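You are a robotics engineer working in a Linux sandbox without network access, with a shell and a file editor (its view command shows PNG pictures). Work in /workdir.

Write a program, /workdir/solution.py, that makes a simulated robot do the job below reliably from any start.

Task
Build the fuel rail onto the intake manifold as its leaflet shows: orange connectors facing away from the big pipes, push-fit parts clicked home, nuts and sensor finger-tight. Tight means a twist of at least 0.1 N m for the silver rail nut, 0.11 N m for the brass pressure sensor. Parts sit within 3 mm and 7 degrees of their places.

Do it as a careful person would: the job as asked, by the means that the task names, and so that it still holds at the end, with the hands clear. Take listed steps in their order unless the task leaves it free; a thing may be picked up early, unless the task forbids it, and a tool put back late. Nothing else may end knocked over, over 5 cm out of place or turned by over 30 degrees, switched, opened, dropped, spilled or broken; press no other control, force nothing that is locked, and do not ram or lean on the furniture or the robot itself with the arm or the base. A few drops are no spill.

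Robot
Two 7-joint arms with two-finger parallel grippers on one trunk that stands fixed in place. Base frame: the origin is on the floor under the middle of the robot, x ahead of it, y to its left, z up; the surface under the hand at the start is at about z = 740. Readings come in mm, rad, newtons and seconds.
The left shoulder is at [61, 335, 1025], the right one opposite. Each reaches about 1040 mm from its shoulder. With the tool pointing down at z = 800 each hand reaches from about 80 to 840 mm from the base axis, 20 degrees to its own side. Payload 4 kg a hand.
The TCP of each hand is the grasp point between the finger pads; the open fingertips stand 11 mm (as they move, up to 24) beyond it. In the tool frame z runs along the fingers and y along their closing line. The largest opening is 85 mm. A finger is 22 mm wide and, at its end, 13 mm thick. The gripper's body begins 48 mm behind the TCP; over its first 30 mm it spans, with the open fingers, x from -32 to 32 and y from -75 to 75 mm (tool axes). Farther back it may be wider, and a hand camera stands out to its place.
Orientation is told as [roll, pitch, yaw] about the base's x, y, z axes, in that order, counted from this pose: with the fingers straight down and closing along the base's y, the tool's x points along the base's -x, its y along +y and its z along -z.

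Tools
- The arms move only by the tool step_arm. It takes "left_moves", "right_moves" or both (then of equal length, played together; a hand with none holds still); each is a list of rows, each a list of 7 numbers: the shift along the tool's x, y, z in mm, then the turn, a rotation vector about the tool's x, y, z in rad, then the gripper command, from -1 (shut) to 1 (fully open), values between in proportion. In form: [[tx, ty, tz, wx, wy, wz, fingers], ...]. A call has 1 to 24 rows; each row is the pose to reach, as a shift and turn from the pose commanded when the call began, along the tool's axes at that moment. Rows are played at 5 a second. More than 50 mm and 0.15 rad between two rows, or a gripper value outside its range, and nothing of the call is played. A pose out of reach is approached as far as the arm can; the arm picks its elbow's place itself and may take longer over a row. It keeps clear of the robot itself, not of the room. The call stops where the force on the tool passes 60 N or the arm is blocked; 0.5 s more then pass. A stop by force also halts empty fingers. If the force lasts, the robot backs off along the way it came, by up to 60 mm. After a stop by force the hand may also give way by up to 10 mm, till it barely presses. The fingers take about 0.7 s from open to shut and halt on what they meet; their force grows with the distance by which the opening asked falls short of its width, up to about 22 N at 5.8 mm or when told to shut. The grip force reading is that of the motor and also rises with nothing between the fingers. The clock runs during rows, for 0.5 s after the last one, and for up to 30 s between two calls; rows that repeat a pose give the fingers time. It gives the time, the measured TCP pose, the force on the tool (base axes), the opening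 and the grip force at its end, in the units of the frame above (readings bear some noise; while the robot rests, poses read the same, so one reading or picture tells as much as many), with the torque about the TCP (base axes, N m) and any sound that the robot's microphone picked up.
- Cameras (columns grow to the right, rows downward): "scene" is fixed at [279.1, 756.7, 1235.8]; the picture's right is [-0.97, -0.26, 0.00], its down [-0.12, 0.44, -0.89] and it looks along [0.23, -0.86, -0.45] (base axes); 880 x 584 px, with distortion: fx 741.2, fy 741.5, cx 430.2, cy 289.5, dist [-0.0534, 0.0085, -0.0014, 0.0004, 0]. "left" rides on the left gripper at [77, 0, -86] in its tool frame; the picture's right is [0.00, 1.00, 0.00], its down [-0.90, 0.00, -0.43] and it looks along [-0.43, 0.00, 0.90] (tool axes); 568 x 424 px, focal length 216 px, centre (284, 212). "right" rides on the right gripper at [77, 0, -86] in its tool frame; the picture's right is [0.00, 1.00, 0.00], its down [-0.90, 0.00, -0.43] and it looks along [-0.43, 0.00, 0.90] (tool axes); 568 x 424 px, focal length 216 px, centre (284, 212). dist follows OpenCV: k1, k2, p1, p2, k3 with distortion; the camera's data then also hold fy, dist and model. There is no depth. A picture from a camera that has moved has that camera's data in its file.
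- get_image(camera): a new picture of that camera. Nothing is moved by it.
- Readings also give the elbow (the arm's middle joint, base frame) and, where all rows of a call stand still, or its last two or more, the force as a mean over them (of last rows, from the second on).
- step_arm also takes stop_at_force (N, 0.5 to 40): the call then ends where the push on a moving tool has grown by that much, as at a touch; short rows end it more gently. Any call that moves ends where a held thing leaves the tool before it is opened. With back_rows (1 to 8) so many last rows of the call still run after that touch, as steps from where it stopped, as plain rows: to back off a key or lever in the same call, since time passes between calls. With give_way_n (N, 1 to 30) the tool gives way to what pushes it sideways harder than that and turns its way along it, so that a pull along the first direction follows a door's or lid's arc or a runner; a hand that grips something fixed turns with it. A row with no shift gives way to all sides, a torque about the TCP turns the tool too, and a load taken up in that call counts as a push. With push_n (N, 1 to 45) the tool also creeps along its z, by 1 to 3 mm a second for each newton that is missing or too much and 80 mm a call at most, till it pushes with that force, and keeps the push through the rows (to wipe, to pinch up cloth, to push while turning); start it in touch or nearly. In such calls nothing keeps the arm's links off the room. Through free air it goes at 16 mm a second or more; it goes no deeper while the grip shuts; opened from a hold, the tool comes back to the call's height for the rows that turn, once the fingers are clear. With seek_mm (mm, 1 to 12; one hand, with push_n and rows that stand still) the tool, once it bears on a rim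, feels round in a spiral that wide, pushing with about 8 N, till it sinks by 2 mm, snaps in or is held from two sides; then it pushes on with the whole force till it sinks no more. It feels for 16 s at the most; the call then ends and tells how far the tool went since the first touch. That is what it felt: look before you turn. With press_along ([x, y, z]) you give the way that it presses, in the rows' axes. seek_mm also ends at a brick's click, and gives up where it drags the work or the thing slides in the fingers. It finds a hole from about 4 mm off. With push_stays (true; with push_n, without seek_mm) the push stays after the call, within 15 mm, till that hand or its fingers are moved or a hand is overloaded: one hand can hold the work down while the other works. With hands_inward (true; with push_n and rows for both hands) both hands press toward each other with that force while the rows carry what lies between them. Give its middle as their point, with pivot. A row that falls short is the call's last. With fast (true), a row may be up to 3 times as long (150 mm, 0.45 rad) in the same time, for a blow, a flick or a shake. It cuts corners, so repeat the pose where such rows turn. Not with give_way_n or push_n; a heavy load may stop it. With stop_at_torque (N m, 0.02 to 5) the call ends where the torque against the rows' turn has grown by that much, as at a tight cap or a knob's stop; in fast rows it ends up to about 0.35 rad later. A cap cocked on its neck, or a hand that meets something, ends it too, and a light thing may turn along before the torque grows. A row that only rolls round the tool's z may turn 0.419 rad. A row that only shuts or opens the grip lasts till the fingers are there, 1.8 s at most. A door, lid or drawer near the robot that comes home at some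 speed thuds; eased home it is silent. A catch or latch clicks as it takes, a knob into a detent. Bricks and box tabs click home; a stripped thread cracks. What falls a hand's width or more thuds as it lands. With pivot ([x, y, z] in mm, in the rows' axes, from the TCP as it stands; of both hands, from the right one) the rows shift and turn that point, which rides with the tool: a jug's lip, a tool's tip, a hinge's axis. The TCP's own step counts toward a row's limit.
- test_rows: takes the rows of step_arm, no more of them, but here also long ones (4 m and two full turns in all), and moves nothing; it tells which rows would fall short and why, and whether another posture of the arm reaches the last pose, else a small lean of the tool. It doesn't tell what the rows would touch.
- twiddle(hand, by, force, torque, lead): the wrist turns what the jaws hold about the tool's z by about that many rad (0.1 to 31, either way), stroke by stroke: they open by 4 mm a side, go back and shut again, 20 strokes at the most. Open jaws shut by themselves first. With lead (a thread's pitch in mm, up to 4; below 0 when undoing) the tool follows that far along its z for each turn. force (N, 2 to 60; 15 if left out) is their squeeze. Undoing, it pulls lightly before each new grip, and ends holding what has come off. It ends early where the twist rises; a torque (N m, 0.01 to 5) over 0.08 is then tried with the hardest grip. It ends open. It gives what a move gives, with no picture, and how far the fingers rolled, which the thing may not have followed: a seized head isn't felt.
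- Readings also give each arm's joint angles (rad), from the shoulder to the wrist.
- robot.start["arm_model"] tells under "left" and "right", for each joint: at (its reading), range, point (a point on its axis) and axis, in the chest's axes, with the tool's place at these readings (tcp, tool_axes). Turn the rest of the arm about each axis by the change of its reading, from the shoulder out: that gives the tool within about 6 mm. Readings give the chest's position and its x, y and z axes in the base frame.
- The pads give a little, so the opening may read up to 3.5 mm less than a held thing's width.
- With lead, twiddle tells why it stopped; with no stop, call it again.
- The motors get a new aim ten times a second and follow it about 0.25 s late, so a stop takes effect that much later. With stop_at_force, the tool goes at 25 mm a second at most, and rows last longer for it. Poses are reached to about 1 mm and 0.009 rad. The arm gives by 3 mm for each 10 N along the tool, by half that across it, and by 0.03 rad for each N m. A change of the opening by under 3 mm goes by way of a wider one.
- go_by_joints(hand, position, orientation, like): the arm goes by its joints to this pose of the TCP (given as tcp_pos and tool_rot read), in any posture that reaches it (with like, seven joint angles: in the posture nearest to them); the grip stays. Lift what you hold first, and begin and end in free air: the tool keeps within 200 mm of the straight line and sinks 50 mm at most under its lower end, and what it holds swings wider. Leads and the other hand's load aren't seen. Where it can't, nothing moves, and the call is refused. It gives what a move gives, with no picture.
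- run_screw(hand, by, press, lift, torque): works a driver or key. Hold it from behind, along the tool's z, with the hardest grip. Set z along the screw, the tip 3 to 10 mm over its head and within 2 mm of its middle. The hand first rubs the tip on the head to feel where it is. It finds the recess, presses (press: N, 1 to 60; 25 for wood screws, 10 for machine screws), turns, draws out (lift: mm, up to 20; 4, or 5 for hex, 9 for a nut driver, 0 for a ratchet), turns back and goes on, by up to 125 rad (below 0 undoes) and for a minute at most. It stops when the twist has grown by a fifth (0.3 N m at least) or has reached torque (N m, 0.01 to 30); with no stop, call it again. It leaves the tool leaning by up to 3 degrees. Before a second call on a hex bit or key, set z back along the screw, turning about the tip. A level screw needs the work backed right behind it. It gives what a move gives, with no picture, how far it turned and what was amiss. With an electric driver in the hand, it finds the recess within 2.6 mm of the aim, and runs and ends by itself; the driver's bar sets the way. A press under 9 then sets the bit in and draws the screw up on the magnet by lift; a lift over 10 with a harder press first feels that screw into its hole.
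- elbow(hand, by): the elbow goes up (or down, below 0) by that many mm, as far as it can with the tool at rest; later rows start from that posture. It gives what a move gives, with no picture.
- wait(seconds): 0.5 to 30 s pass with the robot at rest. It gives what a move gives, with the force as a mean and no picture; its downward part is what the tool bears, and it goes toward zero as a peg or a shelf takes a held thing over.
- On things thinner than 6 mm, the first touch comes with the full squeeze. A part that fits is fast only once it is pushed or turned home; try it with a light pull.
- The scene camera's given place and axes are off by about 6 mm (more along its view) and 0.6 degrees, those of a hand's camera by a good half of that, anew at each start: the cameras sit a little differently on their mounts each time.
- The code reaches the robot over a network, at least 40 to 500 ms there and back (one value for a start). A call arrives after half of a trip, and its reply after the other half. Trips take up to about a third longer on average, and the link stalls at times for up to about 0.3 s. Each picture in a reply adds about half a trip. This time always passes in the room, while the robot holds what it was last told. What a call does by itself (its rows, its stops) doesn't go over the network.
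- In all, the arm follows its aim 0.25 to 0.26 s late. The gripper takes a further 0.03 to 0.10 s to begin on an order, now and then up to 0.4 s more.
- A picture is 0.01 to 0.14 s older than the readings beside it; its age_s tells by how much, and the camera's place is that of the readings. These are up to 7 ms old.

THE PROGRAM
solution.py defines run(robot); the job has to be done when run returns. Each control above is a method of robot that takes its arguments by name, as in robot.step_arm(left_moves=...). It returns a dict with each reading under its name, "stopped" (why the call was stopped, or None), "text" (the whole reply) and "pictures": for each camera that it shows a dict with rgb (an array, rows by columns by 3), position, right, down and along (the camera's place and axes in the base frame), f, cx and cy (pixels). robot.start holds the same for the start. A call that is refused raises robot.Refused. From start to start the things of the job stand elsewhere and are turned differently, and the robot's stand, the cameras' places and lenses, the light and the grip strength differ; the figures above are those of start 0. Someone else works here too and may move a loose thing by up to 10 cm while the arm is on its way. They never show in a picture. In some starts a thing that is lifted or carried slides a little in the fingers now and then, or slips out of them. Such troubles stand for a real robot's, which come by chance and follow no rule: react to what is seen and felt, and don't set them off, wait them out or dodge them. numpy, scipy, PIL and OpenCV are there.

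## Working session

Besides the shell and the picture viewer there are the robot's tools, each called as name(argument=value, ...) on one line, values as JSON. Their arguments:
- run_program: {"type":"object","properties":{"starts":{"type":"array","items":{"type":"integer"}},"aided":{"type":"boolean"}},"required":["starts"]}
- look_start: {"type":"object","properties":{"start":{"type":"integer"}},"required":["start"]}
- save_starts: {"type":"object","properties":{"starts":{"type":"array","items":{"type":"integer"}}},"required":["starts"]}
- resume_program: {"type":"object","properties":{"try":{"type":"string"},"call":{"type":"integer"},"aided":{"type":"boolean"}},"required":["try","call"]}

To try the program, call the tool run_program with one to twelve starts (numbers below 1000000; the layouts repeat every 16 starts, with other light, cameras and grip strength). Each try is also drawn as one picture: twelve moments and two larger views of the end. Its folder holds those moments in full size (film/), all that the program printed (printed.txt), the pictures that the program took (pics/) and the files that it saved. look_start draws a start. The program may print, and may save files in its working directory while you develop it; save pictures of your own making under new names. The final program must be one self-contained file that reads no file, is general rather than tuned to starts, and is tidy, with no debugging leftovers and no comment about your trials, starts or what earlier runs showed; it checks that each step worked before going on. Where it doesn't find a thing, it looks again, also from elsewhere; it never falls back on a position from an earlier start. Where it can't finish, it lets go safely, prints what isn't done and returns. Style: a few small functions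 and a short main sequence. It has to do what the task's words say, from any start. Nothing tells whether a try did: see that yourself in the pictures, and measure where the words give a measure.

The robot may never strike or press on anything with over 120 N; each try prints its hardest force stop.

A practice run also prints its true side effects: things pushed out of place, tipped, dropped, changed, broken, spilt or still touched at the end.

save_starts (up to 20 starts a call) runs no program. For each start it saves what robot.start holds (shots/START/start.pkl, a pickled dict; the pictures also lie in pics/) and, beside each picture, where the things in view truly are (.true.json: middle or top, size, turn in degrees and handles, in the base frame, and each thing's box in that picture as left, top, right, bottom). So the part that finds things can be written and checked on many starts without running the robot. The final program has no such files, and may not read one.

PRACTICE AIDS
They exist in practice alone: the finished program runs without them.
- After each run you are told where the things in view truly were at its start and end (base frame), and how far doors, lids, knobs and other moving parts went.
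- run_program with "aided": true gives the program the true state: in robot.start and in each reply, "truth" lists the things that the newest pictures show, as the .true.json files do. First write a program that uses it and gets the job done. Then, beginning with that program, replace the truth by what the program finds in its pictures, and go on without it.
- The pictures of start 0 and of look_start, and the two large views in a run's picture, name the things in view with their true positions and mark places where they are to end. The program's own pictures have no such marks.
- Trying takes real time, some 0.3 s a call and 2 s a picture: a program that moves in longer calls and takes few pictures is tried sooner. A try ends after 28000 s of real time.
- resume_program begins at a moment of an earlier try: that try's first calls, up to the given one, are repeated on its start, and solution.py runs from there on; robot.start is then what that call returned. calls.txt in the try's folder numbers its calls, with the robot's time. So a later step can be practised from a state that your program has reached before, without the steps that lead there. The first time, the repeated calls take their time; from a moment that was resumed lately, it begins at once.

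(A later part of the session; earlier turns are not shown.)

```bash
cd /workdir && diff -u src_v10/f_plan.py src/f_plan.py; diff -u src_v10/h_job.py src/h_job.py
```

```text
--- src_v10/f_plan.py	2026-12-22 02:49:21.859313181 +0000
+++ src/f_plan.py	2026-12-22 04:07:31.040670567 +0000
@@ -69,6 +69,14 @@
     return map(np.array, zip(*found))
 
 
+def tab_grasps(thing):
+    """Grasps across the rail's tabs, cheaper for the one nearer the wall; given as by grasps()."""
+    turns = frames("ZYX", list(product((-pi / 2, pi / 2), np.arange(48) * pi / 24, [pi])))
+    holds = np.vstack([frame((x, STUD_Y, 8)) @ turns @ frame((0, 0, 8 - fingertip(22))) for x in STUDS])
+    costs = awkwardness(thing.pose @ holds, thing) - 0.1 * thing.pose[0, 0] * holds[:, 0, 3]
+    return holds, np.full(len(holds), 22), costs - costs.min().clip(None, 0)
+
+
 class Planner:
     """Finds grasps that keep the hand clear of the solids, both where a thing is and where it goes."""
 
--- src_v10/h_job.py	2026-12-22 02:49:21.859330439 +0000
+++ src/h_job.py	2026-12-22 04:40:42.442219518 +0000
@@ -5,10 +5,10 @@
     and may be stood on the rack, where the hand can lean farther."""
     yaws = np.copysign(pi / 2, thing.pose[1, 0]) * np.array([1, -1][:1 + is_toppled(thing)])
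     turns, solids = frames("ZX", [(yaw, roll) for yaw in yaws]), bench.obstacles(thing)
-    height = 6 * (roll > 1) - apply(turns[0], body("rail"))[:, 2].min()
-    poses = [frame(spot) @ turn for spot in product((-60, 230, 242), range(-60, 61, 30), [height]) for turn in turns]
-    if is_toppled(thing) and 0 <= roll < 1:
-        poses += [frame((-6 * turn[0, 1], 45, RACK_TOP + 3 + height)) @ turn for turn in turns]
+    height, rows = -apply(turns[0], body("rail"))[:, 2].min(), (-60, 227 if roll > 1 else 230, 242)
+    poses = [frame(spot) @ turn for spot in product(rows, range(-60, 61, 30), [height]) for turn in turns]
+    if is_toppled(thing) and roll >= 0:
+        poses += [frame((6 * (turn[0, 2] - turn[0, 1]), 45, RACK_TOP + 3 + height)) @ turn for turn in turns]
     poses = sorted(bench.pose @ poses, key=lambda pose: apart(pose, thing.pose))
     return [pose for pose in poses if clearance(apply(pose, body("rail")), solids) > 2.5]
 
@@ -91,6 +91,20 @@
     return next(filter(None, plans), [])
 
 
+def dragging(bench, thing):
+    """A short move by a tab that draws a toppled rail away from the wall, if it can upright; or None."""
+    def rear(pose):
+        return apply(pose, body("rail"))[:, 0].max()
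+
+    planner = Planner(bench, bench.obstacles(thing))
+    for roll in RIGHTING_ROLLS[:2] + TOPPLED_ROLLS:
+        for goal in sorted(rail_places(bench, thing, roll), key=lambda pose: apart(pose, thing.pose) + 2 * rear(pose)):
+            is_close = apart(goal, thing.pose) < 50 and norm(rotvec(inv(goal) @ thing.pose)) < 1.3
+            if is_close and rear(goal) < rear(thing.pose) - 3:
+                if move := planner.move_by(thing, *tab_grasps(thing), [goal]):
+                    return move
+
+
 def salvage(bench, thing):
     """A move that takes a part to a free place just as it lies, or None."""
     solids, lowest = bench.obstacles(thing), apply(thing.pose, body(thing.kind))[:, 2].min()
@@ -132,8 +146,8 @@
           for r, count in ((0.9, 4), (1.7, 7), (2.6, 9))]
 
 
-def take(bench, thing, move):
-    """Picks the thing up; returns its pose in the tool's frame."""
+def grasp(bench, thing, move):
+    """Shuts the fingers on the thing; returns its pose in the tool's frame."""
     arm, at = move.arm, thing.pose @ move.hold
     log("TAKE", thing.kind, arm.side, move.width, "lean", np.degrees(pi - tilt(at)), np.degrees(pi - tilt(move.goal @ move.hold)), "T", move.tightness, pstr(move.goal))  #DEV
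     bench.set_fingers(arm, min(move.width + SPARE, 85))
@@ -148,12 +162,19 @@
         raise Trouble(f"the fingers did not shut on the {thing.kind}")
     held = inv(move.hold)
     held[[0, 2], 3] += (inv(arm.pose) @ at)[[0, 2], 3]
-    if arm.feel(raised(arm.aim, 30), 15) < -8:
-        raise Trouble(f"the {thing.kind} is stuck")
-    bench.loose = bench.but(thing)
     return held
 
 
+def drag(bench, thing, move):
+    """Slides and rolls a thing to the move's goal without lifting it clear, and looks how it came to lie."""
+    arm, end = move.arm, move.goal @ move.hold
+    bench.failed_grasps.append(thing.pose @ move.hold)
+    grasp(bench, thing, move)
+    arm.go(raised(arm.aim, 4), raised(end, 4), raised(end, 1), step=4, stop_at_force=15)
+    let_go(arm, move.width)
+    bench.survey()
+
+
 def draw_in(bench, arm, load):
     """Brings a load from near the front edge in over the bench, before it is carried far or high."""
     inner = bench.pose[0, 3] - 40
@@ -289,7 +310,10 @@
 def transfer(bench, thing, move, finish):
     """Takes a thing and finishes the move with it. If that fails, the thing is put back and the grasp is marked."""
     bench.failed_grasps.append(thing.pose @ move.hold)
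-    held = take(bench, thing, move)
+    held = grasp(bench, thing, move)
+    if move.arm.feel(raised(move.arm.aim, 30), 15) < -8:
+        raise Trouble(f"the {thing.kind} is stuck")
+    bench.loose = bench.but(thing)
     try:
         draw_in(bench, move.arm, apply(held, body(thing.kind)))
         finish(bench, thing.kind, held, move)
@@ -341,6 +365,9 @@
     moves = route(bench, thing)
     if (not moves or moves[0].tightness > 0.5) and any(set_aside(bench, other) for other in blockers(bench, thing)):
         return True
+    if not moves and is_toppled(thing) and (move := dragging(bench, thing)):
+        drag(bench, thing, move)
+        return True
     move = moves[0] if moves else kind in PARTS and (aside(bench, thing) or salvage(bench, thing))
     if not move:
         raise Trouble(f"there is no way to move the {kind}")
```

```bash
cd /workdir && sed -n 420,800p solution.py
```

```text
def refine(model, pose, views, doubt, about=None, others=(), reaches=(4, 3, 2, 1.5)):
    """Fits a pose to the pictures' edges; returns it with the share of edges that agree.

    `doubt` is how far it may be off, in shifts along and turns round the axes of the pose `about`."""
    def moved(x):
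        return about @ frame(*np.reshape(x * doubt, (2, 3))) @ inv(about) @ pose

    x, about = np.zeros(6), pose if about is None else about
    for reach in reaches:
        found = sightings(model, moved(x), views, reach, others)
        if not found:
            return pose, 0
        strength, miss = np.concatenate([f[-1] for f in found]), misses(found, moved(x))
        slopes = np.transpose([misses(found, moved(x + e)) - miss for e in 1e-3 * np.eye(6)]) / 1e-3
        step = np.zeros(6)
        for _ in range(8):
            weighted = slopes.T * strength / (1 + ((miss + slopes @ step) / (0.3 * reach)) ** 2)
            step = -np.linalg.solve(weighted @ slopes + np.eye(6), weighted @ miss + x)
        x = x + step
    return moved(x), strength @ (abs(miss + slopes @ step) < 0.8) / (len(miss) + 8)


# ---------------------------------------------------------------- things known by their holes

def floor_plan(bench, height):
    """A grid of points over the work top, 1 mm apart, at this height."""
    x, y = np.mgrid[-170:300, -400:400]
    return np.float32(np.dstack([x, y, np.full(x.shape, height)]) + bench[:3, 3])


def hole_map(views, plan, radius):
    """How much each point of the plan looks like a dark hole in a bright face."""
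    total = count = 0
    for view in views:
        pixels = view.project(plan)
        light, seen = np.log(sample(view.toned.mean(2), pixels) + 10), sample(view.clear, pixels)
        for angle in np.arange(12) * pi / 6:
            outer, inner = (cv2.warpAffine(light, np.c_[np.eye(2), r * np.array([np.cos(angle), np.sin(angle)])],
                                           light.shape[::-1]) for r in (radius + 2, radius - 2))
            total = total + np.clip((outer - inner) / 0.15, -1, 1) * seen / 12
        count = count + seen
    return cv2.GaussianBlur(total / np.maximum(count, 1).astype(np.float32), (0, 0), 1)


def peaks(heat, plan, least):
    """The points of the plan where the heat peaks, hottest first."""
    tops = (heat == cv2.dilate(heat, np.ones((9, 9)))) & (heat > least)
    return plan[tops][np.argsort(-heat[tops])].astype(float)


def find_by_holes(groups, views, bench, height, slack=3, yaws=np.arange(-pi, pi, 0.008)):
    """The level pose that best explains groups of holes, each (height, radius, places); and its score."""
    plan = floor_plan(bench, height)
    heats = [hole_map(views, floor_plan(bench, height + top), radius) for top, radius, _ in groups]
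    turns = Rotation.from_euler("z", yaws[:, None]).as_matrix()[:, :2, :2]
    origins = np.vstack([peaks(heat, plan, 0.3)[:40, None, :2] - turns @ place
                         for heat, (_, _, places) in zip(heats, groups) for place in places])
    if not len(origins):
        return bench, 0
    score = np.mean([sample(cv2.dilate(heat, np.ones((slack, slack))) + 0.1 * heat,
                            (origins + turns @ place - plan[0, 0, :2])[..., ::-1])
                     for heat, (_, _, places) in zip(heats, groups) for place in places], 0)
    best = np.unravel_index(score.argmax(), score.shape)
    return frame((*origins[best], plan[0, 0, 2]), (0, 0, yaws[best[1]])), score[best]


def calibrate(views, bench):
    """From views of the rack: the camera's true seat on its mount, the bench's pose, and the share of the
    holes' edges that agree."""
    def settle(x):
        for view in views:
            view.remount(frame(x[:3], x[3:6]))
        return bench @ frame(x[6:9], (0, 0, x[9]))

    plan, found = floor_plan(bench, RACK_TOP), []
    for view in views:
        spots = peaks(hole_map([view], plan, 5.5), plan, 0.55)
        for hole in np.array([(0, y, RACK_TOP) for y in RACK_HOLES]):
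            gaps = norm(apply(bench, hole) - spots, axis=1)
            if gaps.min(initial=99) < 20:
                found.append((view, np.array([hole, hole]), view.project(spots[gaps.argmin()]), np.eye(2), np.ones(2)))
    x, doubt = np.zeros(10), np.array([4, 4, 6, 0.007, 0.007, 0.007, 20, 20, 3, 0.1])
    for scale, reach in ((5, 0), (1.5, 2.5), (0.7, 2), (0.7, 1.5), (0.7, 0)):
        if len(found) < 3:
            return np.eye(4), bench, 0
        strength = np.concatenate([f[-1] for f in found])
        x = least_squares(lambda x: np.r_[strength * scale * np.arctan(misses(found, settle(x)) / scale), x / doubt], x,
                          x_scale=doubt).x
        found = sightings(RACK, settle(x), views, reach) if reach else found
    return frame(x[:3], x[3:6]), settle(x), strength @ (abs(misses(found, settle(x))) < 0.8) / len(strength)
# ---------------------------------------------------------------- things known by their colours

DICE = np.random.default_rng(0)
DIRECTIONS = Rotation.random(200, DICE).apply([0, 0, 1])
CONNECTOR = np.array([point for point in skin(PARTS["injector"], 1.5) if point[6] == 0])


class Likeness:
    """Tells how well the colours in pictures fit a kind of part at given poses."""

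    def __init__(self, kind):
        model, self.groups = MODELS[kind], []
        points, grown = DICE.permutation(skin(model, 1.2)), [piece._replace(half=piece.half + 1.4) for piece in model]
        colours = np.array([model[int(number)].colour for number in points[:, 6]])
        shares = {name: np.mean(colours == name) ** 0.4 for name in sorted(set(colours))}
        for name, share in shares.items():
            share /= sum(shares.values())
            on, normal = np.hsplit(points[colours == name][:int(200 * share), :6], 2)
            around = on + 2.2 * normal
            shown = np.array([(normal @ way).clip(0) * ~hidden(on + 0.1 * normal, 1e4 * way, model)
                              for way in DIRECTIONS])
            beside = np.array([~hidden(around - 200 * way, 1e4 * way, grown) for way in DIRECTIONS])
            shown, beside = (seen / (seen.sum(1, keepdims=True) + 1) for seen in (shown, beside))
            weights, unseen = np.c_[shown, -0.6 * beside] * share / 255, share * (1 - shown.sum(1)) / 2
            self.groups.append((name, np.float32(np.vstack([on, around]).T), np.float32(weights), unseen))

    def __call__(self, poses, views):
        total = 0
        for view in views:
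            seen, (column, row) = np.float32(inv(view.pose) @ poses), view.centre.tolist()
            way = (np.einsum("nij,ni->nj", seen[:, :3, :3], seen[:, :3, 3]) @ DIRECTIONS.T).argmin(1)
            for name, points, weights, unseen in self.groups:
                x, y, z = (seen[:, :3, :3] @ points + seen[:, :3, 3:]).transpose(1, 0, 2)
                scale = view.focal / np.maximum(z, 5)
                pixels = np.stack([x * scale + column, y * scale + row], -1)
                total += (sample(view.colours[name], pixels) * weights[way]).sum(1) + unseen[way]
        return total / len(views)


likeness = cache(Likeness)


def resting(kind, places, level):
    """Poses that touch the level, from rows of: x and y of the first piece, yaw, slant and roll."""
    poses = frames("ZYZ", places[:, 2:])
    poses[:, :2, 3] = places[:, :2] - poses[:, :2, :3] @ MODELS[kind][0].pose[:3, 3]
    poses[:, 2, 3] = level - (poses[:, 2, :3] @ body(kind).T).min(1) + 5 * (kind == "injector") * poses[:, 2, 2] ** 8
    return poses


def search(kind, spot, views, level):
    """Poses near the spot whose colours fit: the best at each slant of rest, and the best that lean on
    something. Each comes with whether it leans."""
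    long, rests = kind == "injector", RESTS[kind]
    starts = np.array([(group, *spot[:2], yaw, slant, roll) for group, slant in enumerate([*rests, 0.6, 1.35, 1.8, 2.4])
                       for yaw in np.arange(0, 2 * pi, 0.4 if long else 0.8) for roll in (0, pi)[:1 + long]])
    group, x = starts[:, 0], starts[:, 1:]
    for size, kept in zip((1, 0.8, 0.7, 0.6, 0.5, 0.4, 0.3, 0.25, 0.2, 0.1), (8, 5, 3, 2, 2, 2, 1, 1, 1, 1)):
        steps = DICE.normal(0, size * np.array([5, 5, 0.3, 0.3, 0.5 * long]), (24, *x.shape))
        steps *= DICE.random(steps.shape) < 0.7
        steps[0], steps[:, group < len(rests), 3:] = 0, 0
        fits = likeness(kind)(resting(kind, (x + steps).reshape(-1, 5), level), views).reshape(24, -1)
        x, fits = (x + steps)[fits.argmax(0), np.arange(len(x))], fits.max(0)
        order, least = np.argsort(-fits), fits.max() - 0.15 - 0.4 * size
        keep = [k for g in set(group) for k in order[group[order] == g][:kept] if fits[k] > least]
        x, fits, group = x[keep], fits[keep], group[keep]
        if fits.max() < 0.4 - 0.25 * size:
            return []
    return list(zip(resting(kind, x, level), group >= len(rests)))


def best_roll(pose, views):
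    """An injector's pose, turned round its axis till the connector best covers what is orange."""
    poses, score = pose @ frames("z", np.arange(0, 2 * pi, 0.02)[:, None]), 0
    points, normals = (CONNECTOR[:, k:k + 3] @ poses[:, :3, :3].transpose(0, 2, 1) for k in (0, 3))
    points += pose[:3, 3]
    for view in views:
        pixels, rays = view.project(points), view.eye - points
        areas = (normals * rays).sum(2).clip(0) / norm(rays, axis=2) ** 3 * sample(view.clear, pixels)
        areas[areas > 0] *= ~hidden(points[areas > 0], view.eye, placed(PARTS["injector"][3:6], pose))
        score += (areas * (sample(np.maximum(view.colours["orange"], view.colours["brown"]), pixels) - 127.0)).sum(1)
    return poses[np.argmax(score)]


def polish(kind, pose, views, others, doubt):
    """Refines a part's pose; returns it with how well both its edges and its colours fit."""
    def rolled(pose):
        return best_roll(pose, views) if kind == "injector" and tilt(pose) < 0.5 else pose

    about = frame(middle(kind, pose))
    pose, agreement = refine(PARTS[kind], rolled(pose), views, np.array(doubt), about, others, (2.5, 1.5, 1.5))
    pose = rolled(pose)
    if kind in ("spacer", "grommet") and pose[2, 2] < 0:
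        pose = pose @ frame((0, 0, body(kind)[:, 2].max()), (pi, 0, 0))
    return pose, agreement * likeness(kind)(pose[None], views)[0].clip(0) ** 0.5


def fittest(found):
    """Of pairs of a pose and its fit, the best."""
    return max(found, key=lambda pair: pair[1])


def views_on(spot, views, others):
    """The views that show the spot, the nearest ones with a free sight first."""
    around = spot + 12 * np.array([(0, 0, 0), (1, 0, 0), (-1, 0, 0), (0, 1, 0), (0, -1, 0)])
    return sorted((view for view in views if sample(view.clear, view.project(around)[None]).all()),
                  key=lambda view: norm(view.eye - spot) + 200 * hidden(spot[None], view.eye, others)[0])


def locate(kind, spot, views, others, level, is_thorough=False):
    """The best pose for a part of this kind at the spot, and its fit."""
    def judged(pose, leans):
        turn = 0.15 if leans or kind == "injector" else 0.003
        pose, fit = polish(kind, pose, views, others, (2, 2, 1 if turn > 0.1 else 0.4, turn, turn, 0.15))
        points = apply(pose, body(kind)[body(kind)[:, 2] > 25 * (kind == "injector")])
        sunk, covered = -clearance(points, others), hidden(points, spot + (0, 0, 1000), others).mean()
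        oddness = leans * (0.16 if abs(pose[2, 2]) > 0.97 else 0.06) + 0.04 * (tilt(pose) > 2.5)
        return pose, fit - oddness - 0.05 * max(sunk - 2, 0) - 0.3 * covered

    if not (views := views_on(spot, views, others)):
        return frame(spot), 0
    views, jolts = (views, 150) if is_thorough else (views[:4], 0)
    sights = [spot + share * (view.eye - spot) for view in views for share in (0, 0.2, 0.4)]
    others = near([*sights, (*spot[:2], level)], others, 50)
    upright = [(resting(kind, np.array([(*spot[:2], 0, 0, 0)]), level)[0], False)] * (kind != "injector")
    best = fittest([(frame(spot), 0), *(judged(*start) for start in upright + search(kind, spot, views, level))])
    for size in np.linspace(1, 0.2, jolts):
        if 0.15 < best[1] < 0.55:
            about = frame(middle(kind, best[0]))
            pose = about @ frame(*DICE.normal(0, size * np.array([[2.5], [0.7]]), (2, 3))) @ inv(about) @ best[0]
            best = fittest([best, judged(raised(pose, level - apply(pose, body(kind))[:, 2].min()), True)])
    return best


def locate_by_seat(kind, seat, views, others):
    """The best pose and fit for a part that stands in or on its seat, or, if a grommet, sits cocked in it."""
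    spot = middle(kind, seat)
    if not (views := views_on(spot, views, others)[:4]):
        return seat, 0
    starts = [(raised(seat, height), (0.4, 0.4, 2, 0.03, 0.03, 0.2)) for height in range(0, STEPS[kind].entry + 3, 3)]
    for angle in np.arange(8 * (kind == "grommet")) * pi / 4:
        cock = frame(spot + (0, 0, 2.5), 0.45 * np.array([np.cos(angle), np.sin(angle), 0]))
        starts.append((cock @ frame(-spot) @ seat, (1, 1, 1, 0.15, 0.15, 0.2)))
    return fittest(polish(kind, pose, views, near(spot, others, 100), doubt) for pose, doubt in starts)


def patches(kind, views, floor):
    """For each telling colour of the part, the spots over the floor's points where it shows in about
    that size, the clearest first."""
    for colour, radius, height in PATCHES[kind]:
        plan, total, count = floor + np.float32([0, 0, height]), 0, 1e-20
        for view in views:
            pixels = view.project(plan)
            weight = sample(view.clear, pixels) * (((plan - np.float32(view.eye))[..., :2] ** 2).sum(2) + 4e4) ** -2
            total, count = total + sample(view.colours[colour], pixels) * weight / 255, count + weight
        heat, wide = (cv2.GaussianBlur(total / count, (0, 0), k * radius) for k in (0.7, 1.6))
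        if kind == "nut":
            heat += 0.6 * hole_map(views, floor + np.float32([0, 0, 11]), 4)
        yield peaks(heat - 0.8 * wide, plan, 0.1 if colour in ("black", "silver") else 0.04)


def unexplained_silver(view, solids):
    """For each pixel: above 0 where it shows silver that none of the solids accounts for, below 0 where
    it shows none."""
    pixels = np.mgrid[2:view.rgb.shape[1]:4, 2:view.rgb.shape[0]:4].T
    ends = apply(view.pose, 900 * np.dstack([(pixels - view.centre) / view.focal, np.ones(pixels.shape[:2])]))
    known = hidden(ends.reshape(-1, 3), view.eye, [piece._replace(half=piece.half + 3) for piece in solids])
    most = np.float32(np.where(known, 40, 255)).reshape(pixels.shape[:2]).repeat(4, 0).repeat(4, 1)
    return view.clear * np.minimum(view.colours["silver"] * np.float32(1.5) - 127, most)


def search_rail(views, bench, solids):
    """Poses for a rail that may lie any way up on the solids; each is the best of its sort by colour."""
    def lying(rows):
        poses = frames("ZYX", rows[:, 2:])
        poses[:, :2, 3] = rows[:, :2] + bench[:2, 3]
        points = some @ poses[:, :3, :3].transpose(0, 2, 1) + poses[:, None, :3, 3]
        poses[:, 2, 3] = np.sort(relief.lack(points.reshape(-1, 3)).reshape(len(rows), -1))[:, -6]
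        return poses

    for view in views:
        view.colours["steel"] = unexplained_silver(view, solids + placed(BORDERS, bench))
    relief, some = Relief(solids, bench[2, 3], [0]), DICE.permutation(body("rail"))[:400]
    rows = DICE.uniform((-100, -150, -pi, -0.2, -pi), (280, 150, pi, 0.2, pi), (8000, 5))
    for size, kept in zip(np.geomspace(2, 0.1, 12), (100, 60, 40, *[30] * 6, 25, 20, 16)):
        rows = rows[np.argsort(-likeness("rail")(lying(rows), views))]
        sorts = np.c_[rows[:, :2], rows[:, 2::2] % (2 * pi)] // (50, 300, 0.8, 0.5)
        best = rows[np.sort(np.unique(sorts, axis=0, return_index=True)[1])[:kept]]
        steps = DICE.normal(0, size * np.array([8, 15, 0.1, 0.03, 0.4]), (30, *best.shape))
        steps *= DICE.random(steps.shape) < 0.6
        steps[0], steps[1:6, :, 2], steps[1:6, :, 4] = 0, pi, DICE.uniform(-pi, pi, (5, len(best)))
        rows = (best + steps).reshape(-1, 5)
    return lying(best)


# ---------------------------------------------------------------- the arms

NO_LOAD = np.empty((0, 3))


def tool(at, yaw, lean=(0, 0)):
    """A tool pose: fingers down, camera towards `yaw`, then the wrist leant towards x and y."""
    return frame(at, (-lean[1], lean[0], 0)) @ frame(turn=(0, 0, yaw)) @ frame(turn=(pi, 0, 0))


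def heading(poses):
    camera = poses[..., :2, 0] + poses[..., :2, 2] * poses[..., 2, :1] / (1.000001 - poses[..., 2, 2:3])
    return np.arctan2(camera[..., 1], camera[..., 0])


def tool_terms(pose):
    """The arguments of tool() for this pose, in one row."""
    return np.r_[pose[:3, 3], heading(pose), -pose[:2, 2] * (pi - tilt(pose)) / (norm(pose[:2, 2]) + 1e-12)]


@cache
def hand_skin(*widths):
    """Points all over the hand at these openings."""
    return np.vstack([skin(model[part], gap)[:, :3] for model in map(hand_model, widths)
                      for part, gap in ((slice(4), 2.5), (slice(4, 12), 5), (slice(12, None), 10))])


class Arm:
    HAND, POSTURE = 310, [-0.45, 0.12, 0, 1.68, 0, 1.34, 0.47]

    def __init__(self, robot, side):
        self.robot, self.side, self.sign = robot, side, 1 if side == "left" else -1
        self.shoulder = np.array([60, 335 * self.sign, 1025])
        self.home = tool((380, 490 * self.sign, 1060), 0)
        self.mount, self.opening, self.heard = np.eye(4), 85, ""
        self.note(robot.start)

    def note(self, reply, aim=None):
        """Takes in a reply. The aim that rows count from is drawn towards the pose measured."""
        def reading(name):
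            return reply[f"{self.side}_{name}"]

        self.pose = frame(reading("tcp_pos"))
        turn = Rotation.from_euler("xyz", reading("tool_rot")) * Rotation.from_euler("y", pi)
        self.pose[:3, :3] = turn.as_matrix()
        self.width, self.joints = reading("gripper_width"), reading("joint angles")
        self.heard += str(reply.get("heard"))
        if aim is None or reply["stopped"] or "out of reach" in reply["text"] or apart(aim, self.pose) > 6:
            self.aim = self.pose
        else:
            error = inv(aim) @ self.pose
            self.aim = aim @ frame(0.3 * error[:3, 3], 0.3 * rotvec(error))
        return reply

    def call(self, control, **arguments):
        try:
            return control(**arguments)
        except self.robot.Refused as refusal:
            raise Trouble(f"the robot refused: {refusal}") from refusal

    def is_parked(self):
        return apart(self.pose, self.home) < 15

    def is_holding(self):
        return self.opening == 0 and self.width > 4

    def stretch(self, poses):
        """From the shoulder to the wrist."""
        return poses[..., :3, 3] - self.HAND * poses[..., :3, 2] - self.shoulder

    def bearing(self, poses):
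        return np.arctan2(self.stretch(poses)[..., 1], self.stretch(poses)[..., 0])

    def strain(self, poses):
        """How awkward poses are for this arm; infinite where they are out of reach."""
        length, bearing = norm(self.stretch(poses), axis=-1), self.bearing(poses)
        twist = abs(wrap(heading(poses) - bearing))
        within = (length > 300) & (length < 710) & (bearing * self.sign > -1.2)
        within &= twist < 2.75 - 0.4 * (pi - tilt(poses))
        return np.where(within, 0.04 * twist ** 2 + ((length - 480) / 400) ** 2 + ((length - 500) / 260) ** 4, np.inf)

    def eased(self, pose):
        """The pose, with the wrist leant towards the shoulder as far as the arm's length asks."""
        for _ in range(30):
            if norm(self.stretch(pose)) < 718:
                break
            axis = np.cross(pose[:3, 2], self.stretch(pose))
            pose = pose @ frame(turn=0.015 * axis @ pose[:3, :3] / norm(axis))
        return pose

    def path(self, goals, step):
        """Poses from here through the goals in straight lines, turning the way the wrist allows."""
        def unwound(pose, middle):
            terms = tool_terms(pose)
```

```bash
cd /workdir && sed -n 800,1250p solution.py
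```

```text
            terms = tool_terms(pose)
            terms[3] = middle + wrap(terms[3] - middle)
            return terms

        path = [unwound(self.aim, self.bearing(self.aim) - self.sign * self.joints[6])]
        for goal in map(self.eased, goals):
            change = unwound(goal, self.bearing(goal)) - path[-1]
            count = int(max(norm(change[:3]) / step, (abs(change[3]) + norm(change[4:])) / 0.13)) + 1
            path += list(np.linspace(path[-1], path[-1] + change, count + 1)[1:])
        return [tool(terms[:3], terms[3], terms[4:]) for terms in path[1:]]

    def play(self, poses, **options):
        steps = [inv(self.aim) @ pose for pose in poses]
        rows = [[*map(float, (*step[:3, 3], *rotvec(step), self.opening / 42.5 - 1))] for step in steps]
        return self.note(self.call(self.robot.step_arm, **{f"{self.side}_moves": rows}, **options), poses[-1])

    def go(self, *goals, step=45, **options):
        """Moves through the goals; returns why it stopped early, if it did."""
        path = self.path(goals, step)
        for first in range(0, len(path), 24):
            reply = self.play(path[first:first + 24], **options)
            if reply["stopped"] or "out of reach" in reply["text"]:
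                return reply["stopped"] or "out of reach"

    def feel(self, goal, force, step=5):
        """Moves slowly till the push grows by this force; returns how far above the goal it ends."""
        stopped = self.go(goal, step=step, stop_at_force=force)
        if stopped and "force" not in stopped:
            raise Trouble(stopped)
        return self.pose[2, 3] - goal[2, 3]

    def vantage(self, pose, relief, load=NO_LOAD):
        """The pose, raised till the hand, at any opening, and its load have room."""
        pose = self.eased(pose)
        return raised(pose, relief.lack(apply(pose, np.vstack([hand_skin(0, 40, 85), load]))).max(initial=0))

    def travel(self, goal, relief, load=NO_LOAD):
        """Goes up, across and down to the goal, as low as the relief allows for the hand and its load.
        The hand crosses upright, since a leaning one may flip the wrist over."""
        points = np.vstack([hand_skin(round(self.width)), load])
        for is_retry in (False, True):
            if is_retry or not (len(load) or -1.4 < self.joints[2] < 0.8):
                self.unwind()
            way = [self.aim, goal]
            if apart(*way) > 60 or norm(rotvec(inv(self.aim) @ goal)) > 0.2:
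                way[1:1] = [tool(pose[:3, 3], heading(pose)) for pose in way if tilt(pose) < pi - 0.25]
            height = max(pose[2, 3] + relief.lack(apply(pose, points)).max() for pose in self.path(way, 15))
            way = [raised(pose, max(height - pose[2, 3], 0)) for pose in way] + [goal]
            turns = [pose for last, pose in zip([self.aim, *way], way) if norm(pose - last) > 0.05]
            stopped = self.go(*np.repeat(turns, 2, 0), step=25 if is_retry or len(load) else 45)
            if stopped and stopped != "out of reach":
                raise Trouble(f"the {self.side} hand did not get through: {stopped}")
            if apart(self.pose, goal) < 6:
                return
        raise OutOfReach(f"the {self.side} hand fell short")

    def unwind(self):
        """Goes home and takes the usual posture there, with the elbow up and the wrist bent down."""
        self.go(raised(self.aim, self.home[2, 3] - self.aim[2, 3]))
        self.go(self.home)
        self.note(self.call(self.robot.go_by_joints, hand=self.side, position=self.home[:3, 3].tolist(),
                            orientation=[0, 0, pi], like=self.POSTURE))

    def grip(self, opening):
        if opening != self.opening:
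            self.opening, aim = opening, self.aim
            self.play([aim])
            self.aim = aim

    def twiddle(self, angle, torque):
        """Screws on what is between the fingers; tells whether it came tight."""
        reply = self.note(self.call(self.robot.twiddle, hand=self.side, by=angle, lead=PITCH, torque=torque))
        self.opening = self.width
        return "torque asked for" in str(reply["stopped"])

    def look(self):
        reply = self.robot.get_image(camera=self.side)
        picture, self.heard = reply["pictures"][self.side], self.heard + str(reply.get("heard"))
        return View(picture, self.mount, placed(hand_model(self.width), self.pose))


# ---------------------------------------------------------------- planning grasps

Thing = namedtuple("Thing", "kind pose")
Move = namedtuple("Move", "arm hold width goal tightness")
TURNS = np.arange(24) * pi / 12
SPUN = frames("z", TURNS[:, None])
SPARE, TOUCHING, BACK = 8, 20, frame((0, 0, -35))


def is_toppled(thing):
    return thing.kind == "rail" and tilt(thing.pose) > 0.3


def awkwardness(tools, thing):
    """The cost of a hand's slant; infinite if it leans too far or closes too steeply for the thing."""
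    lean, cant, most = pi - tilt(tools), abs(tools[..., 2, 1]), 0.8 if is_toppled(thing) else 0.55
    return np.where((lean < 1.1) & (cant < most), 0.5 * lean + 0.4 * lean ** 2 + 2 * cant, np.inf)


def before(pose, by=25):
    """From where the fingers slide in to a grasp: as nearly from above as the plane of the pads allows."""
    way = pose[2, :3] * (1, 0, 1)
    return pose @ frame(by * way / norm(way))


def cheapest(costs, surcharge):
    """The index with about the least cost plus surcharge, or None, and that sum. Works out few surcharges."""
    best, least = None, TOUCHING
    for index in np.argsort(costs):
        if costs[index] + 0.1 >= least:
            break
        if (total := costs[index] + surcharge(index)) < least:
            best, least = index, total
    return best, least


def even_terms(thing):
    """Evenly spaced grasps, as rows of: which grip, spin round it, lean, and shift along and into the pads."""
    rows = []
    for rank, (spot, _, _, spins) in enumerate(GRIPS[thing.kind]):
        x, y = (thing.pose @ spot)[2, :2]
        rows += product([rank], spins or np.arctan2(y, x) + TURNS, TURNS, (0, -6, 6), [0])
    rows = np.array(rows)
    if is_toppled(thing):
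        on_tube = rows[(rows[:, 0] == 0) & (rows[:, 3] == 0)]
        rows = np.vstack([on_tube + step for step in product([0], (-0.09, 0, 0.09), [0], [0], (0, -5))])
    return rows[grasps(thing, rows)[2] < np.inf]


def grasps(thing, terms):
    """For rows of terms: the tool's poses in the thing's frame, the widths and the costs."""
    rank, spin, lean, along, into = terms.T
    spots, widths, depths = (np.array([grip[k] for grip in GRIPS[thing.kind]])[rank.astype(int)] for k in range(3))
    holds = spots @ frames("ZYX", np.c_[spin, lean, pi + 0 * spin])
    holds[:, :3, 3] += along[:, None] * holds[:, :3, 0] + (into + depths - fingertip(widths))[:, None] * holds[:, :3, 2]
    return holds, widths, awkwardness(thing.pose @ holds, thing) + 0.3 * rank + 0.06 * np.hypot(along, into)


def rough_grasps(thing):
    """Grasps from above across a part's middle, whichever way it lies; given as by grasps()."""
    spot, leans, found = middle(*thing), (0, -0.2, 0.2, -0.45, 0.45), []
    for yaw, *lean, along, depth in product(TURNS, leans, leans, (0, -7, 7), (5, 2)):
        hold = inv(thing.pose) @ tool(spot, yaw, lean)
        x, y, z = apply(inv(hold), body(thing.kind)).T
        across = y[(abs(x - along) < 12) & (z < depth + 1)]
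        width = min(2 * round(np.ptp(across) / 2 + 0.3), 76)
        hold = hold @ frame((along, (across.min() + across.max()) / 2, depth - fingertip(width)))
        found.append((hold, width, awkwardness(thing.pose @ hold, thing) + 0.06 * (abs(along) + width - 2 * depth)))
    return map(np.array, zip(*found))


class Planner:
    """Finds grasps that keep the hand clear of the solids, both where a thing is and where it goes."""

    def __init__(self, bench, solids):
        self.arms, self.failed = bench.arms, bench.failed_grasps
        self.relief, self.known = Relief(solids, bench.level, (0, 1, 2, 3, 5)), {}

    def tightness(self, pose, width):
        """The cost of the lack of room round the open hand; over TOUCHING by how much of it would touch."""
        key = (*np.round(pose[:3] * [50, 50, 50, 3]).flat, width)
            for stride in (15, 1):
                lack = self.relief.lack(apply(pose, hand_skin(min(width + SPARE, 85))[::stride]))
                if lack[0].max() > 0:
                    break
            touch = (stride * lack[0].clip(0, 4).sum()) ** 0.5 / 4
            self.known[key] = TOUCHING + touch if touch else (1.5, 0.8, 0.4, 0.2, 0)[(lack[1:].max(1) < 0).sum()]

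    def pick_cost(self, thing, hold, width):
        """The tightness of a grasp and of the way in to it, and more if one like it has just failed."""
        pose = thing.pose @ hold
        cost = self.tightness(pose, width)
        if cost < TOUCHING and abs(pose[2, 1]) > 0.05:
            cost = max(cost, self.tightness(before(pose), width))
        fouls = cost < TOUCHING and clearance(apply(inv(hold), body(thing.kind)), hand_model(width)[:6]) < -0.7
        alike = np.array([pose[:3, 1] @ failed[:3, 1] for failed in self.failed if apart(pose, failed) < 25])
        return cost + TOUCHING * fouls + (2 * alike ** 8 + alike ** 7).sum()

    def difficulty(self, thing, terms):
        """The cost of the best of these grasps."""
        holds, widths, costs = grasps(thing, terms)
        return cheapest(costs, lambda k: self.pick_cost(thing, holds[k], widths[k]))[1]

    def options(self, thing):
        """Yields the terms of the even grasps if they will do, then with others bred from them."""
        brood = [even_terms(thing)]
        if is_toppled(thing) or thing.kind in PARTS and self.difficulty(thing, brood[0]) < 0.75:
            yield brood[0]
        has_spins = np.array([bool(grip[3]) for grip in GRIPS[thing.kind]])
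        for size in (1, 1, 0.7, 0.7, 0.5, 0.3):
            costs = [cost + (cost < np.inf and self.pick_cost(thing, hold, width))
                     for hold, width, cost in zip(*grasps(thing, brood[-1]))]
            ranked, ranks = brood[-1][np.argsort(costs)], range(len(has_spins))
            terms = np.vstack([ranked[ranked[:, 0] == rank][:40 // len(ranks)] for rank in ranks]).repeat(10, 0)
            steps = size * DICE.normal(0, (0, 0.1, 0.1, 2, 2), terms.shape)
            steps[has_spins[terms[:, 0].astype(int)], 1] = 0
            brood.append((terms + steps).clip((0, -99, -99, -8.5, -3), (9, 99, 99, 8.5, 8)))
        yield np.vstack(brood)

    def move(self, thing, terms, goals):
        """The easiest move of the thing to one of the goals by a grasp with some of these terms, or None."""
        firm = FIRM if thing.kind in PARTS else 1
        terms = terms[(terms[:, 0] < firm) | (abs(tilt(goals[0]) - tilt(thing.pose)) < 0.6)]
        return self.move_by(thing, *grasps(thing, terms), goals) if len(terms) else None

    def move_by(self, thing, holds, widths, costs, goals):
        @cache
        def at_start(pick):
            return self.pick_cost(thing, holds[pick], widths[pick])

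        def at_both_ends(index):
            _, pick, goal = np.unravel_index(index, totals.shape)
            if at_start(pick) >= TOUCHING:
                return TOUCHING
            return at_start(pick) + max(self.tightness(ends[pick, goal] @ way, widths[pick]) for way in (frame(), BACK))

        ends = np.array(goals) @ holds[:, None]
        totals = np.array([(costs + arm.strain(thing.pose @ holds) + 0.1 * arm.is_parked())[:, None]
                           + awkwardness(ends, thing) + 0.5 * arm.strain(raised(ends, 30)) for arm in self.arms])
        best, _ = cheapest(totals.ravel(), at_both_ends)
        if best is not None:
            side, pick, goal = np.unravel_index(best, totals.shape)
            return Move(self.arms[side], holds[pick], widths[pick], goals[goal], at_start(pick))


# ---------------------------------------------------------------- what lies where

RACK_VIEWS = [((-30, 45, 170), 0), ((0, 130, 150), -pi / 2), ((0, -40, 150), pi / 2), ((50, 45, 170), 0, (-0.4, 0)),
              ((-45, 45, 140), 0, (0.55, 0))]
SURVEY = {"left": [(-105, 60), (30, 60), (170, 80), (150, 250), (20, 250), (-105, 240)],
          "right": [(-105, -90), (30, -90), (170, -80), (130, -240), (20, -240), (-105, -240)]}


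def pieces_of(things):
    return [piece for kind, pose in things for piece in placed(MODELS[kind], pose)]


class Bench:
    """Keeps track of the things by looking at them with the two hands."""

    def __init__(self, robot):
        self.arms = [Arm(robot, "left"), Arm(robot, "right")]
        self.pose, self.manifold, self.loose, self.fitted = frame((420, 50, 740)), None, [], []
        self.first_views, self.first_things, self.mistakes, self.misses = [], [], [], []
        self.failed_grasps, self.reliefs = [], {}

    @property
    def level(self):
        return self.pose[2, 3]

    def assembly(self):
        return MANIFOLD + pieces_of(self.fitted)

    def missing(self, kind):
        """The seats for this kind that are still empty."""
        return [frame(place) for place in STEPS[kind].seats
                if all(thing.kind != kind or norm(thing.pose[:3, 3] - place) > 5 for thing in self.fitted)]

    def count(self, sound):
        return sum(arm.heard.count(sound) for arm in self.arms)

    def unclicked(self):
        """How many of the fitted push-fit parts have been heard to pop out and not to snap in again."""
        return sum(STEPS[kind].fastening == "click" for kind, _ in self.fitted) - self.count("snap") + self.count("pop")

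    def is_by_seat(self, thing):
        """Whether a loose thing is stuck on its way to a seat."""
        offsets = [(inv(self.manifold @ seat) @ thing.pose)[:3, 3] for seat in self.missing(thing.kind)]
        return any(norm(offset[:2]) < 8 and offset[2] > -4 for offset in offsets)

    def is_sure(self, kind, fit):
        """Whether a likeness is good enough. Black and silver are common, so such things need more; less
        will do for a kind that has been sought in vain."""
        return fit + 0.04 * min(self.misses.count(kind), 3) > (0.4 if kind in ("grommet", "nut", "rail") else 0.3)

    def is_new(self, kind, pose):
        """Whether no thing of this kind, loose or fitted, is known to be there."""
        known = self.loose + [Thing(thing.kind, self.manifold @ thing.pose) for thing in self.fitted]
        return all(other.kind != kind or norm(middle(kind, pose) - middle(*other)) > 10 for other in known)

    def but(self, *things):
        """The loose things other than these."""
        return [other for other in self.loose if all(other is not thing for thing in things)]

    def solids(self, *without):
        """The things and the fixtures. Till the manifold is found, a block stands for it."""
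        if self.manifold is None:
            return placed([*FIXTURES, block(0, 285, -260, 260, 125)], self.pose)
        return placed(FIXTURES, self.pose) + placed(self.assembly(), self.manifold) + pieces_of(self.but(*without))

    def obstacles(self, *without):
        """The solids, and the neighbours' kit where no part lies in its place."""
        points = np.vstack([apply(pose, body(kind)) for kind, pose in self.loose] + [np.zeros(3)])
        kit = [piece for piece in placed(KIT, self.pose) if clearance(points, [piece]) > -3]
        return self.solids(*without) + kit

    def relief(self):
        """What the hands keep over on their way: all that is known, and room for unseen small parts."""
        solids = self.obstacles()
        key = np.array([piece.pose for piece in solids]).tobytes()
        if key not in self.reliefs:
            self.reliefs = {key: Relief(solids, self.level + 40, [13])}
        return self.reliefs[key]

    def travel(self, arm, goal, *load):
        """Parks the other arm, then takes this one to the goal."""
        for other in self.arms:
            if other is not arm and not other.is_parked():
                other.travel(other.home, self.relief())
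        arm.travel(goal, self.relief(), *load)

    def set_fingers(self, arm, opening):
        """Changes the empty hand's opening, high enough to touch nothing."""
        if opening != arm.opening and apart(free := arm.vantage(arm.aim, self.relief()), arm.aim) > 5:
            arm.go(free, step=25)
        arm.grip(opening)

    def look_from(self, arm, poses):
        """Pictures from the poses, each raised till the hand has room, or from as near as the arm gets."""
        views = []
        for pose in poses:
            with suppress(OutOfReach):
                self.travel(arm, arm.vantage(pose, self.relief()))
            views.append(arm.look())
        return views

    def calibrate(self):
        """Finds the rack, and measures on it the bench's pose and how each camera sits."""
        views, holes = [], [(RACK_TOP, 5.5, [(0, y) for y in RACK_HOLES])]
        for spot in ((370, 100), (440, 220), (440, -20), (300, 100)):
            views += self.look_from(self.arms[0], [tool((*spot, 1000), 0)])
            found, score = find_by_holes(holes, views, self.pose, 0, 5, np.arange(-0.5, 0.5, 0.008))
            if score > 0.6:
                break
        else:
            raise Trouble("the rack was not found")
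        self.pose = found
        for arm in self.arms:
            for shift in (0, 20, -20):
                views = self.look_from(arm, [self.pose @ frame((0, shift, 0)) @ tool(*terms) for terms in RACK_VIEWS])
                mount, pose, agreement = calibrate(views, self.pose)
                if agreement > 0.6 and norm(mount[:3, 3]) < 20:
                    break
            else:
                raise Trouble(f"the {arm.side} camera could not be calibrated")
            arm.mount, self.pose = mount, pose

    def survey(self, offset=0):
        """Looks over the whole bench and finds anew all that is not fitted yet."""
        views = []
        for arm in sorted(self.arms, key=Arm.is_parked):
            self.set_fingers(arm, 85)
            spots = np.add(SURVEY[arm.side], offset)
            views += self.look_from(arm, [self.pose @ tool((*spot, 165), 0) for spot in spots])
        self.find_manifold(views)
        self.loose = list(filter(self.is_by_seat, self.loose))
        if self.wanted("rail"):
            self.find_rail(views)
        for kind in filter(self.wanted, ("injector", "damper", "sensor", "spacer", "cap", "grommet", "nut")):
            self.find_parts(kind, views)
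        self.loose.sort(key=lambda thing: -clearance(middle(*thing), placed(MANIFOLD, self.manifold)))
        if not self.first_views:
            self.first_views, self.first_things = views, list(self.loose)

    def wanted(self, kind):
        """How many of this kind are neither fitted nor found."""
        return len(self.missing(kind)) - sum(thing.kind == kind for thing in self.loose)

    def fit_manifold(self, pose, views, others=()):
        return refine(self.assembly(), pose, views, np.array([2, 2, 0.2, 0.001, 0.001, 0.02]), others=others)

    def follow_manifold(self, views, others):
        """Takes up the little that the manifold has slid; `others` may hide it in part."""
        pose, agreement = self.fit_manifold(self.manifold, views, others)
        if agreement < 0.35:
            raise Trouble("the manifold is not where it was")
        self.manifold = pose

    def find_manifold(self, views):
        pose, _ = find_by_holes([(52, 18, [(x, 42) for x in BOSSES])], views, self.pose, 0)
        poses = [pose, pose @ frame((0, 84, 0), (0, 0, pi))] + [self.manifold] * (self.manifold is not None)
        pose, agreement = fittest(self.fit_manifold(pose, views) for pose in poses)
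        if agreement < 0.45:
            raise Trouble("the manifold was not found")
        self.manifold = pose

    def fit_rail(self, pose, views, slack=1):
        doubt, others = slack * np.array([2, 2, 1, 0.03, 0.005, 0.02]), placed(self.assembly(), self.manifold)
        return refine(RAIL, pose, views, doubt, others=others, reaches=(6,) * (slack > 1) + (4, 3, 2, 1.5))

    def rail_guesses(self, views):
        """Yields poses for the rail: upright on its stand or on the bench, on the studs, and any way up."""
        holes = [(20, 5.6, [(x, 0) for x in PORTS]), (9.7, 4.5, [(x, STUD_Y) for x in STUDS])]
        for height in (34, 22):
            yield find_by_holes(holes, views, self.pose, height)[0]
        for height, roll in product((0, 7, 14), (0, -0.2, 0.2)):
            yield self.manifold @ raised(self.missing("rail")[0], height) @ frame(turn=(roll, 0, 0))
        yield from search_rail(views, self.pose, self.solids())

    def find_rail(self, views):
        best = self.pose, 0
        for guess in self.rail_guesses(views):
            nearest = sorted(views, key=lambda view: norm(view.eye - guess[:3, 3]))[:6]
            best = fittest([best, self.fit_rail(guess, nearest, 4)])
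            if best[1] > 0.55:
                break
        if self.is_sure("rail", best[1]):
            self.loose.append(Thing("rail", best[0]))

    def locate(self, kind, spot, views, others, is_thorough=False):
        """The best pose and fit for a part at the spot, on the bench or on top of what is under it."""
        tops = [top for piece in others if (top := corners(piece)[:, 2].max()) < spot[2] + 10
                and clearance([*spot[:2], top], [piece]) < 2]
        levels = {self.level, max(tops, default=self.level)}
        pose, fit = fittest(locate(kind, spot, views, others, level, is_thorough) for level in levels)
        return pose, fit - 0.15 * (clearance(middle(kind, pose), placed(KIT, self.pose)) < 0)

    def credence(self, kind, pose, fit):
        """The fit, more unless the first survey saw as much there and took it for something else, less where
        a close look has found no such part, and none where one is known already."""
        def count(things):
            return sum(thing.kind == kind and norm(middle(*thing) - spot) < 12 for thing in things)

        spot, solids = middle(kind, pose), self.solids(*self.loose)
        if views := views_on(spot, self.first_views, solids)[:4]:
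            _, at_first = polish(kind, pose, views, near(spot, solids, 100), (1, 1, 1, 0.1, 0.1, 0.1))
            fit += 0.1 * (count(self.first_things) > 0 or at_first < 0.65 * fit)
        return self.is_new(kind, pose) * (fit - 0.1 * count(self.mistakes))

    def candidates(self, kind, views):
        """Yields poses and fits for this kind: from the bench's top and, once the work has begun and something
        may have fallen, from the empty seats and the tops of the rack and the manifold."""
        def is_free(spot):
            return (spot[0] > self.pose[0, 3] - 165 and clearance(spot, tried) > 6
                    and clearance(spot, solids) > (-6 if kind == "injector" else 1))

        def over(floor):
            for spots in patches(kind, views, floor):
                for spot in islice(filter(is_free, spots), 20):
                    pose, fit = self.locate(kind, spot, views, solids)
                    tried.extend(placed(PARTS[kind], pose) if fit > 0.4 else [box("", spot, (0, 0, 0))])
                    yield pose, fit

        solids, floor = self.solids(), floor_plan(self.pose, 0)
        tried = pieces_of(thing for thing in self.loose if thing.kind == kind)
        yield from over(floor)
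        if not self.first_views:
            return
```

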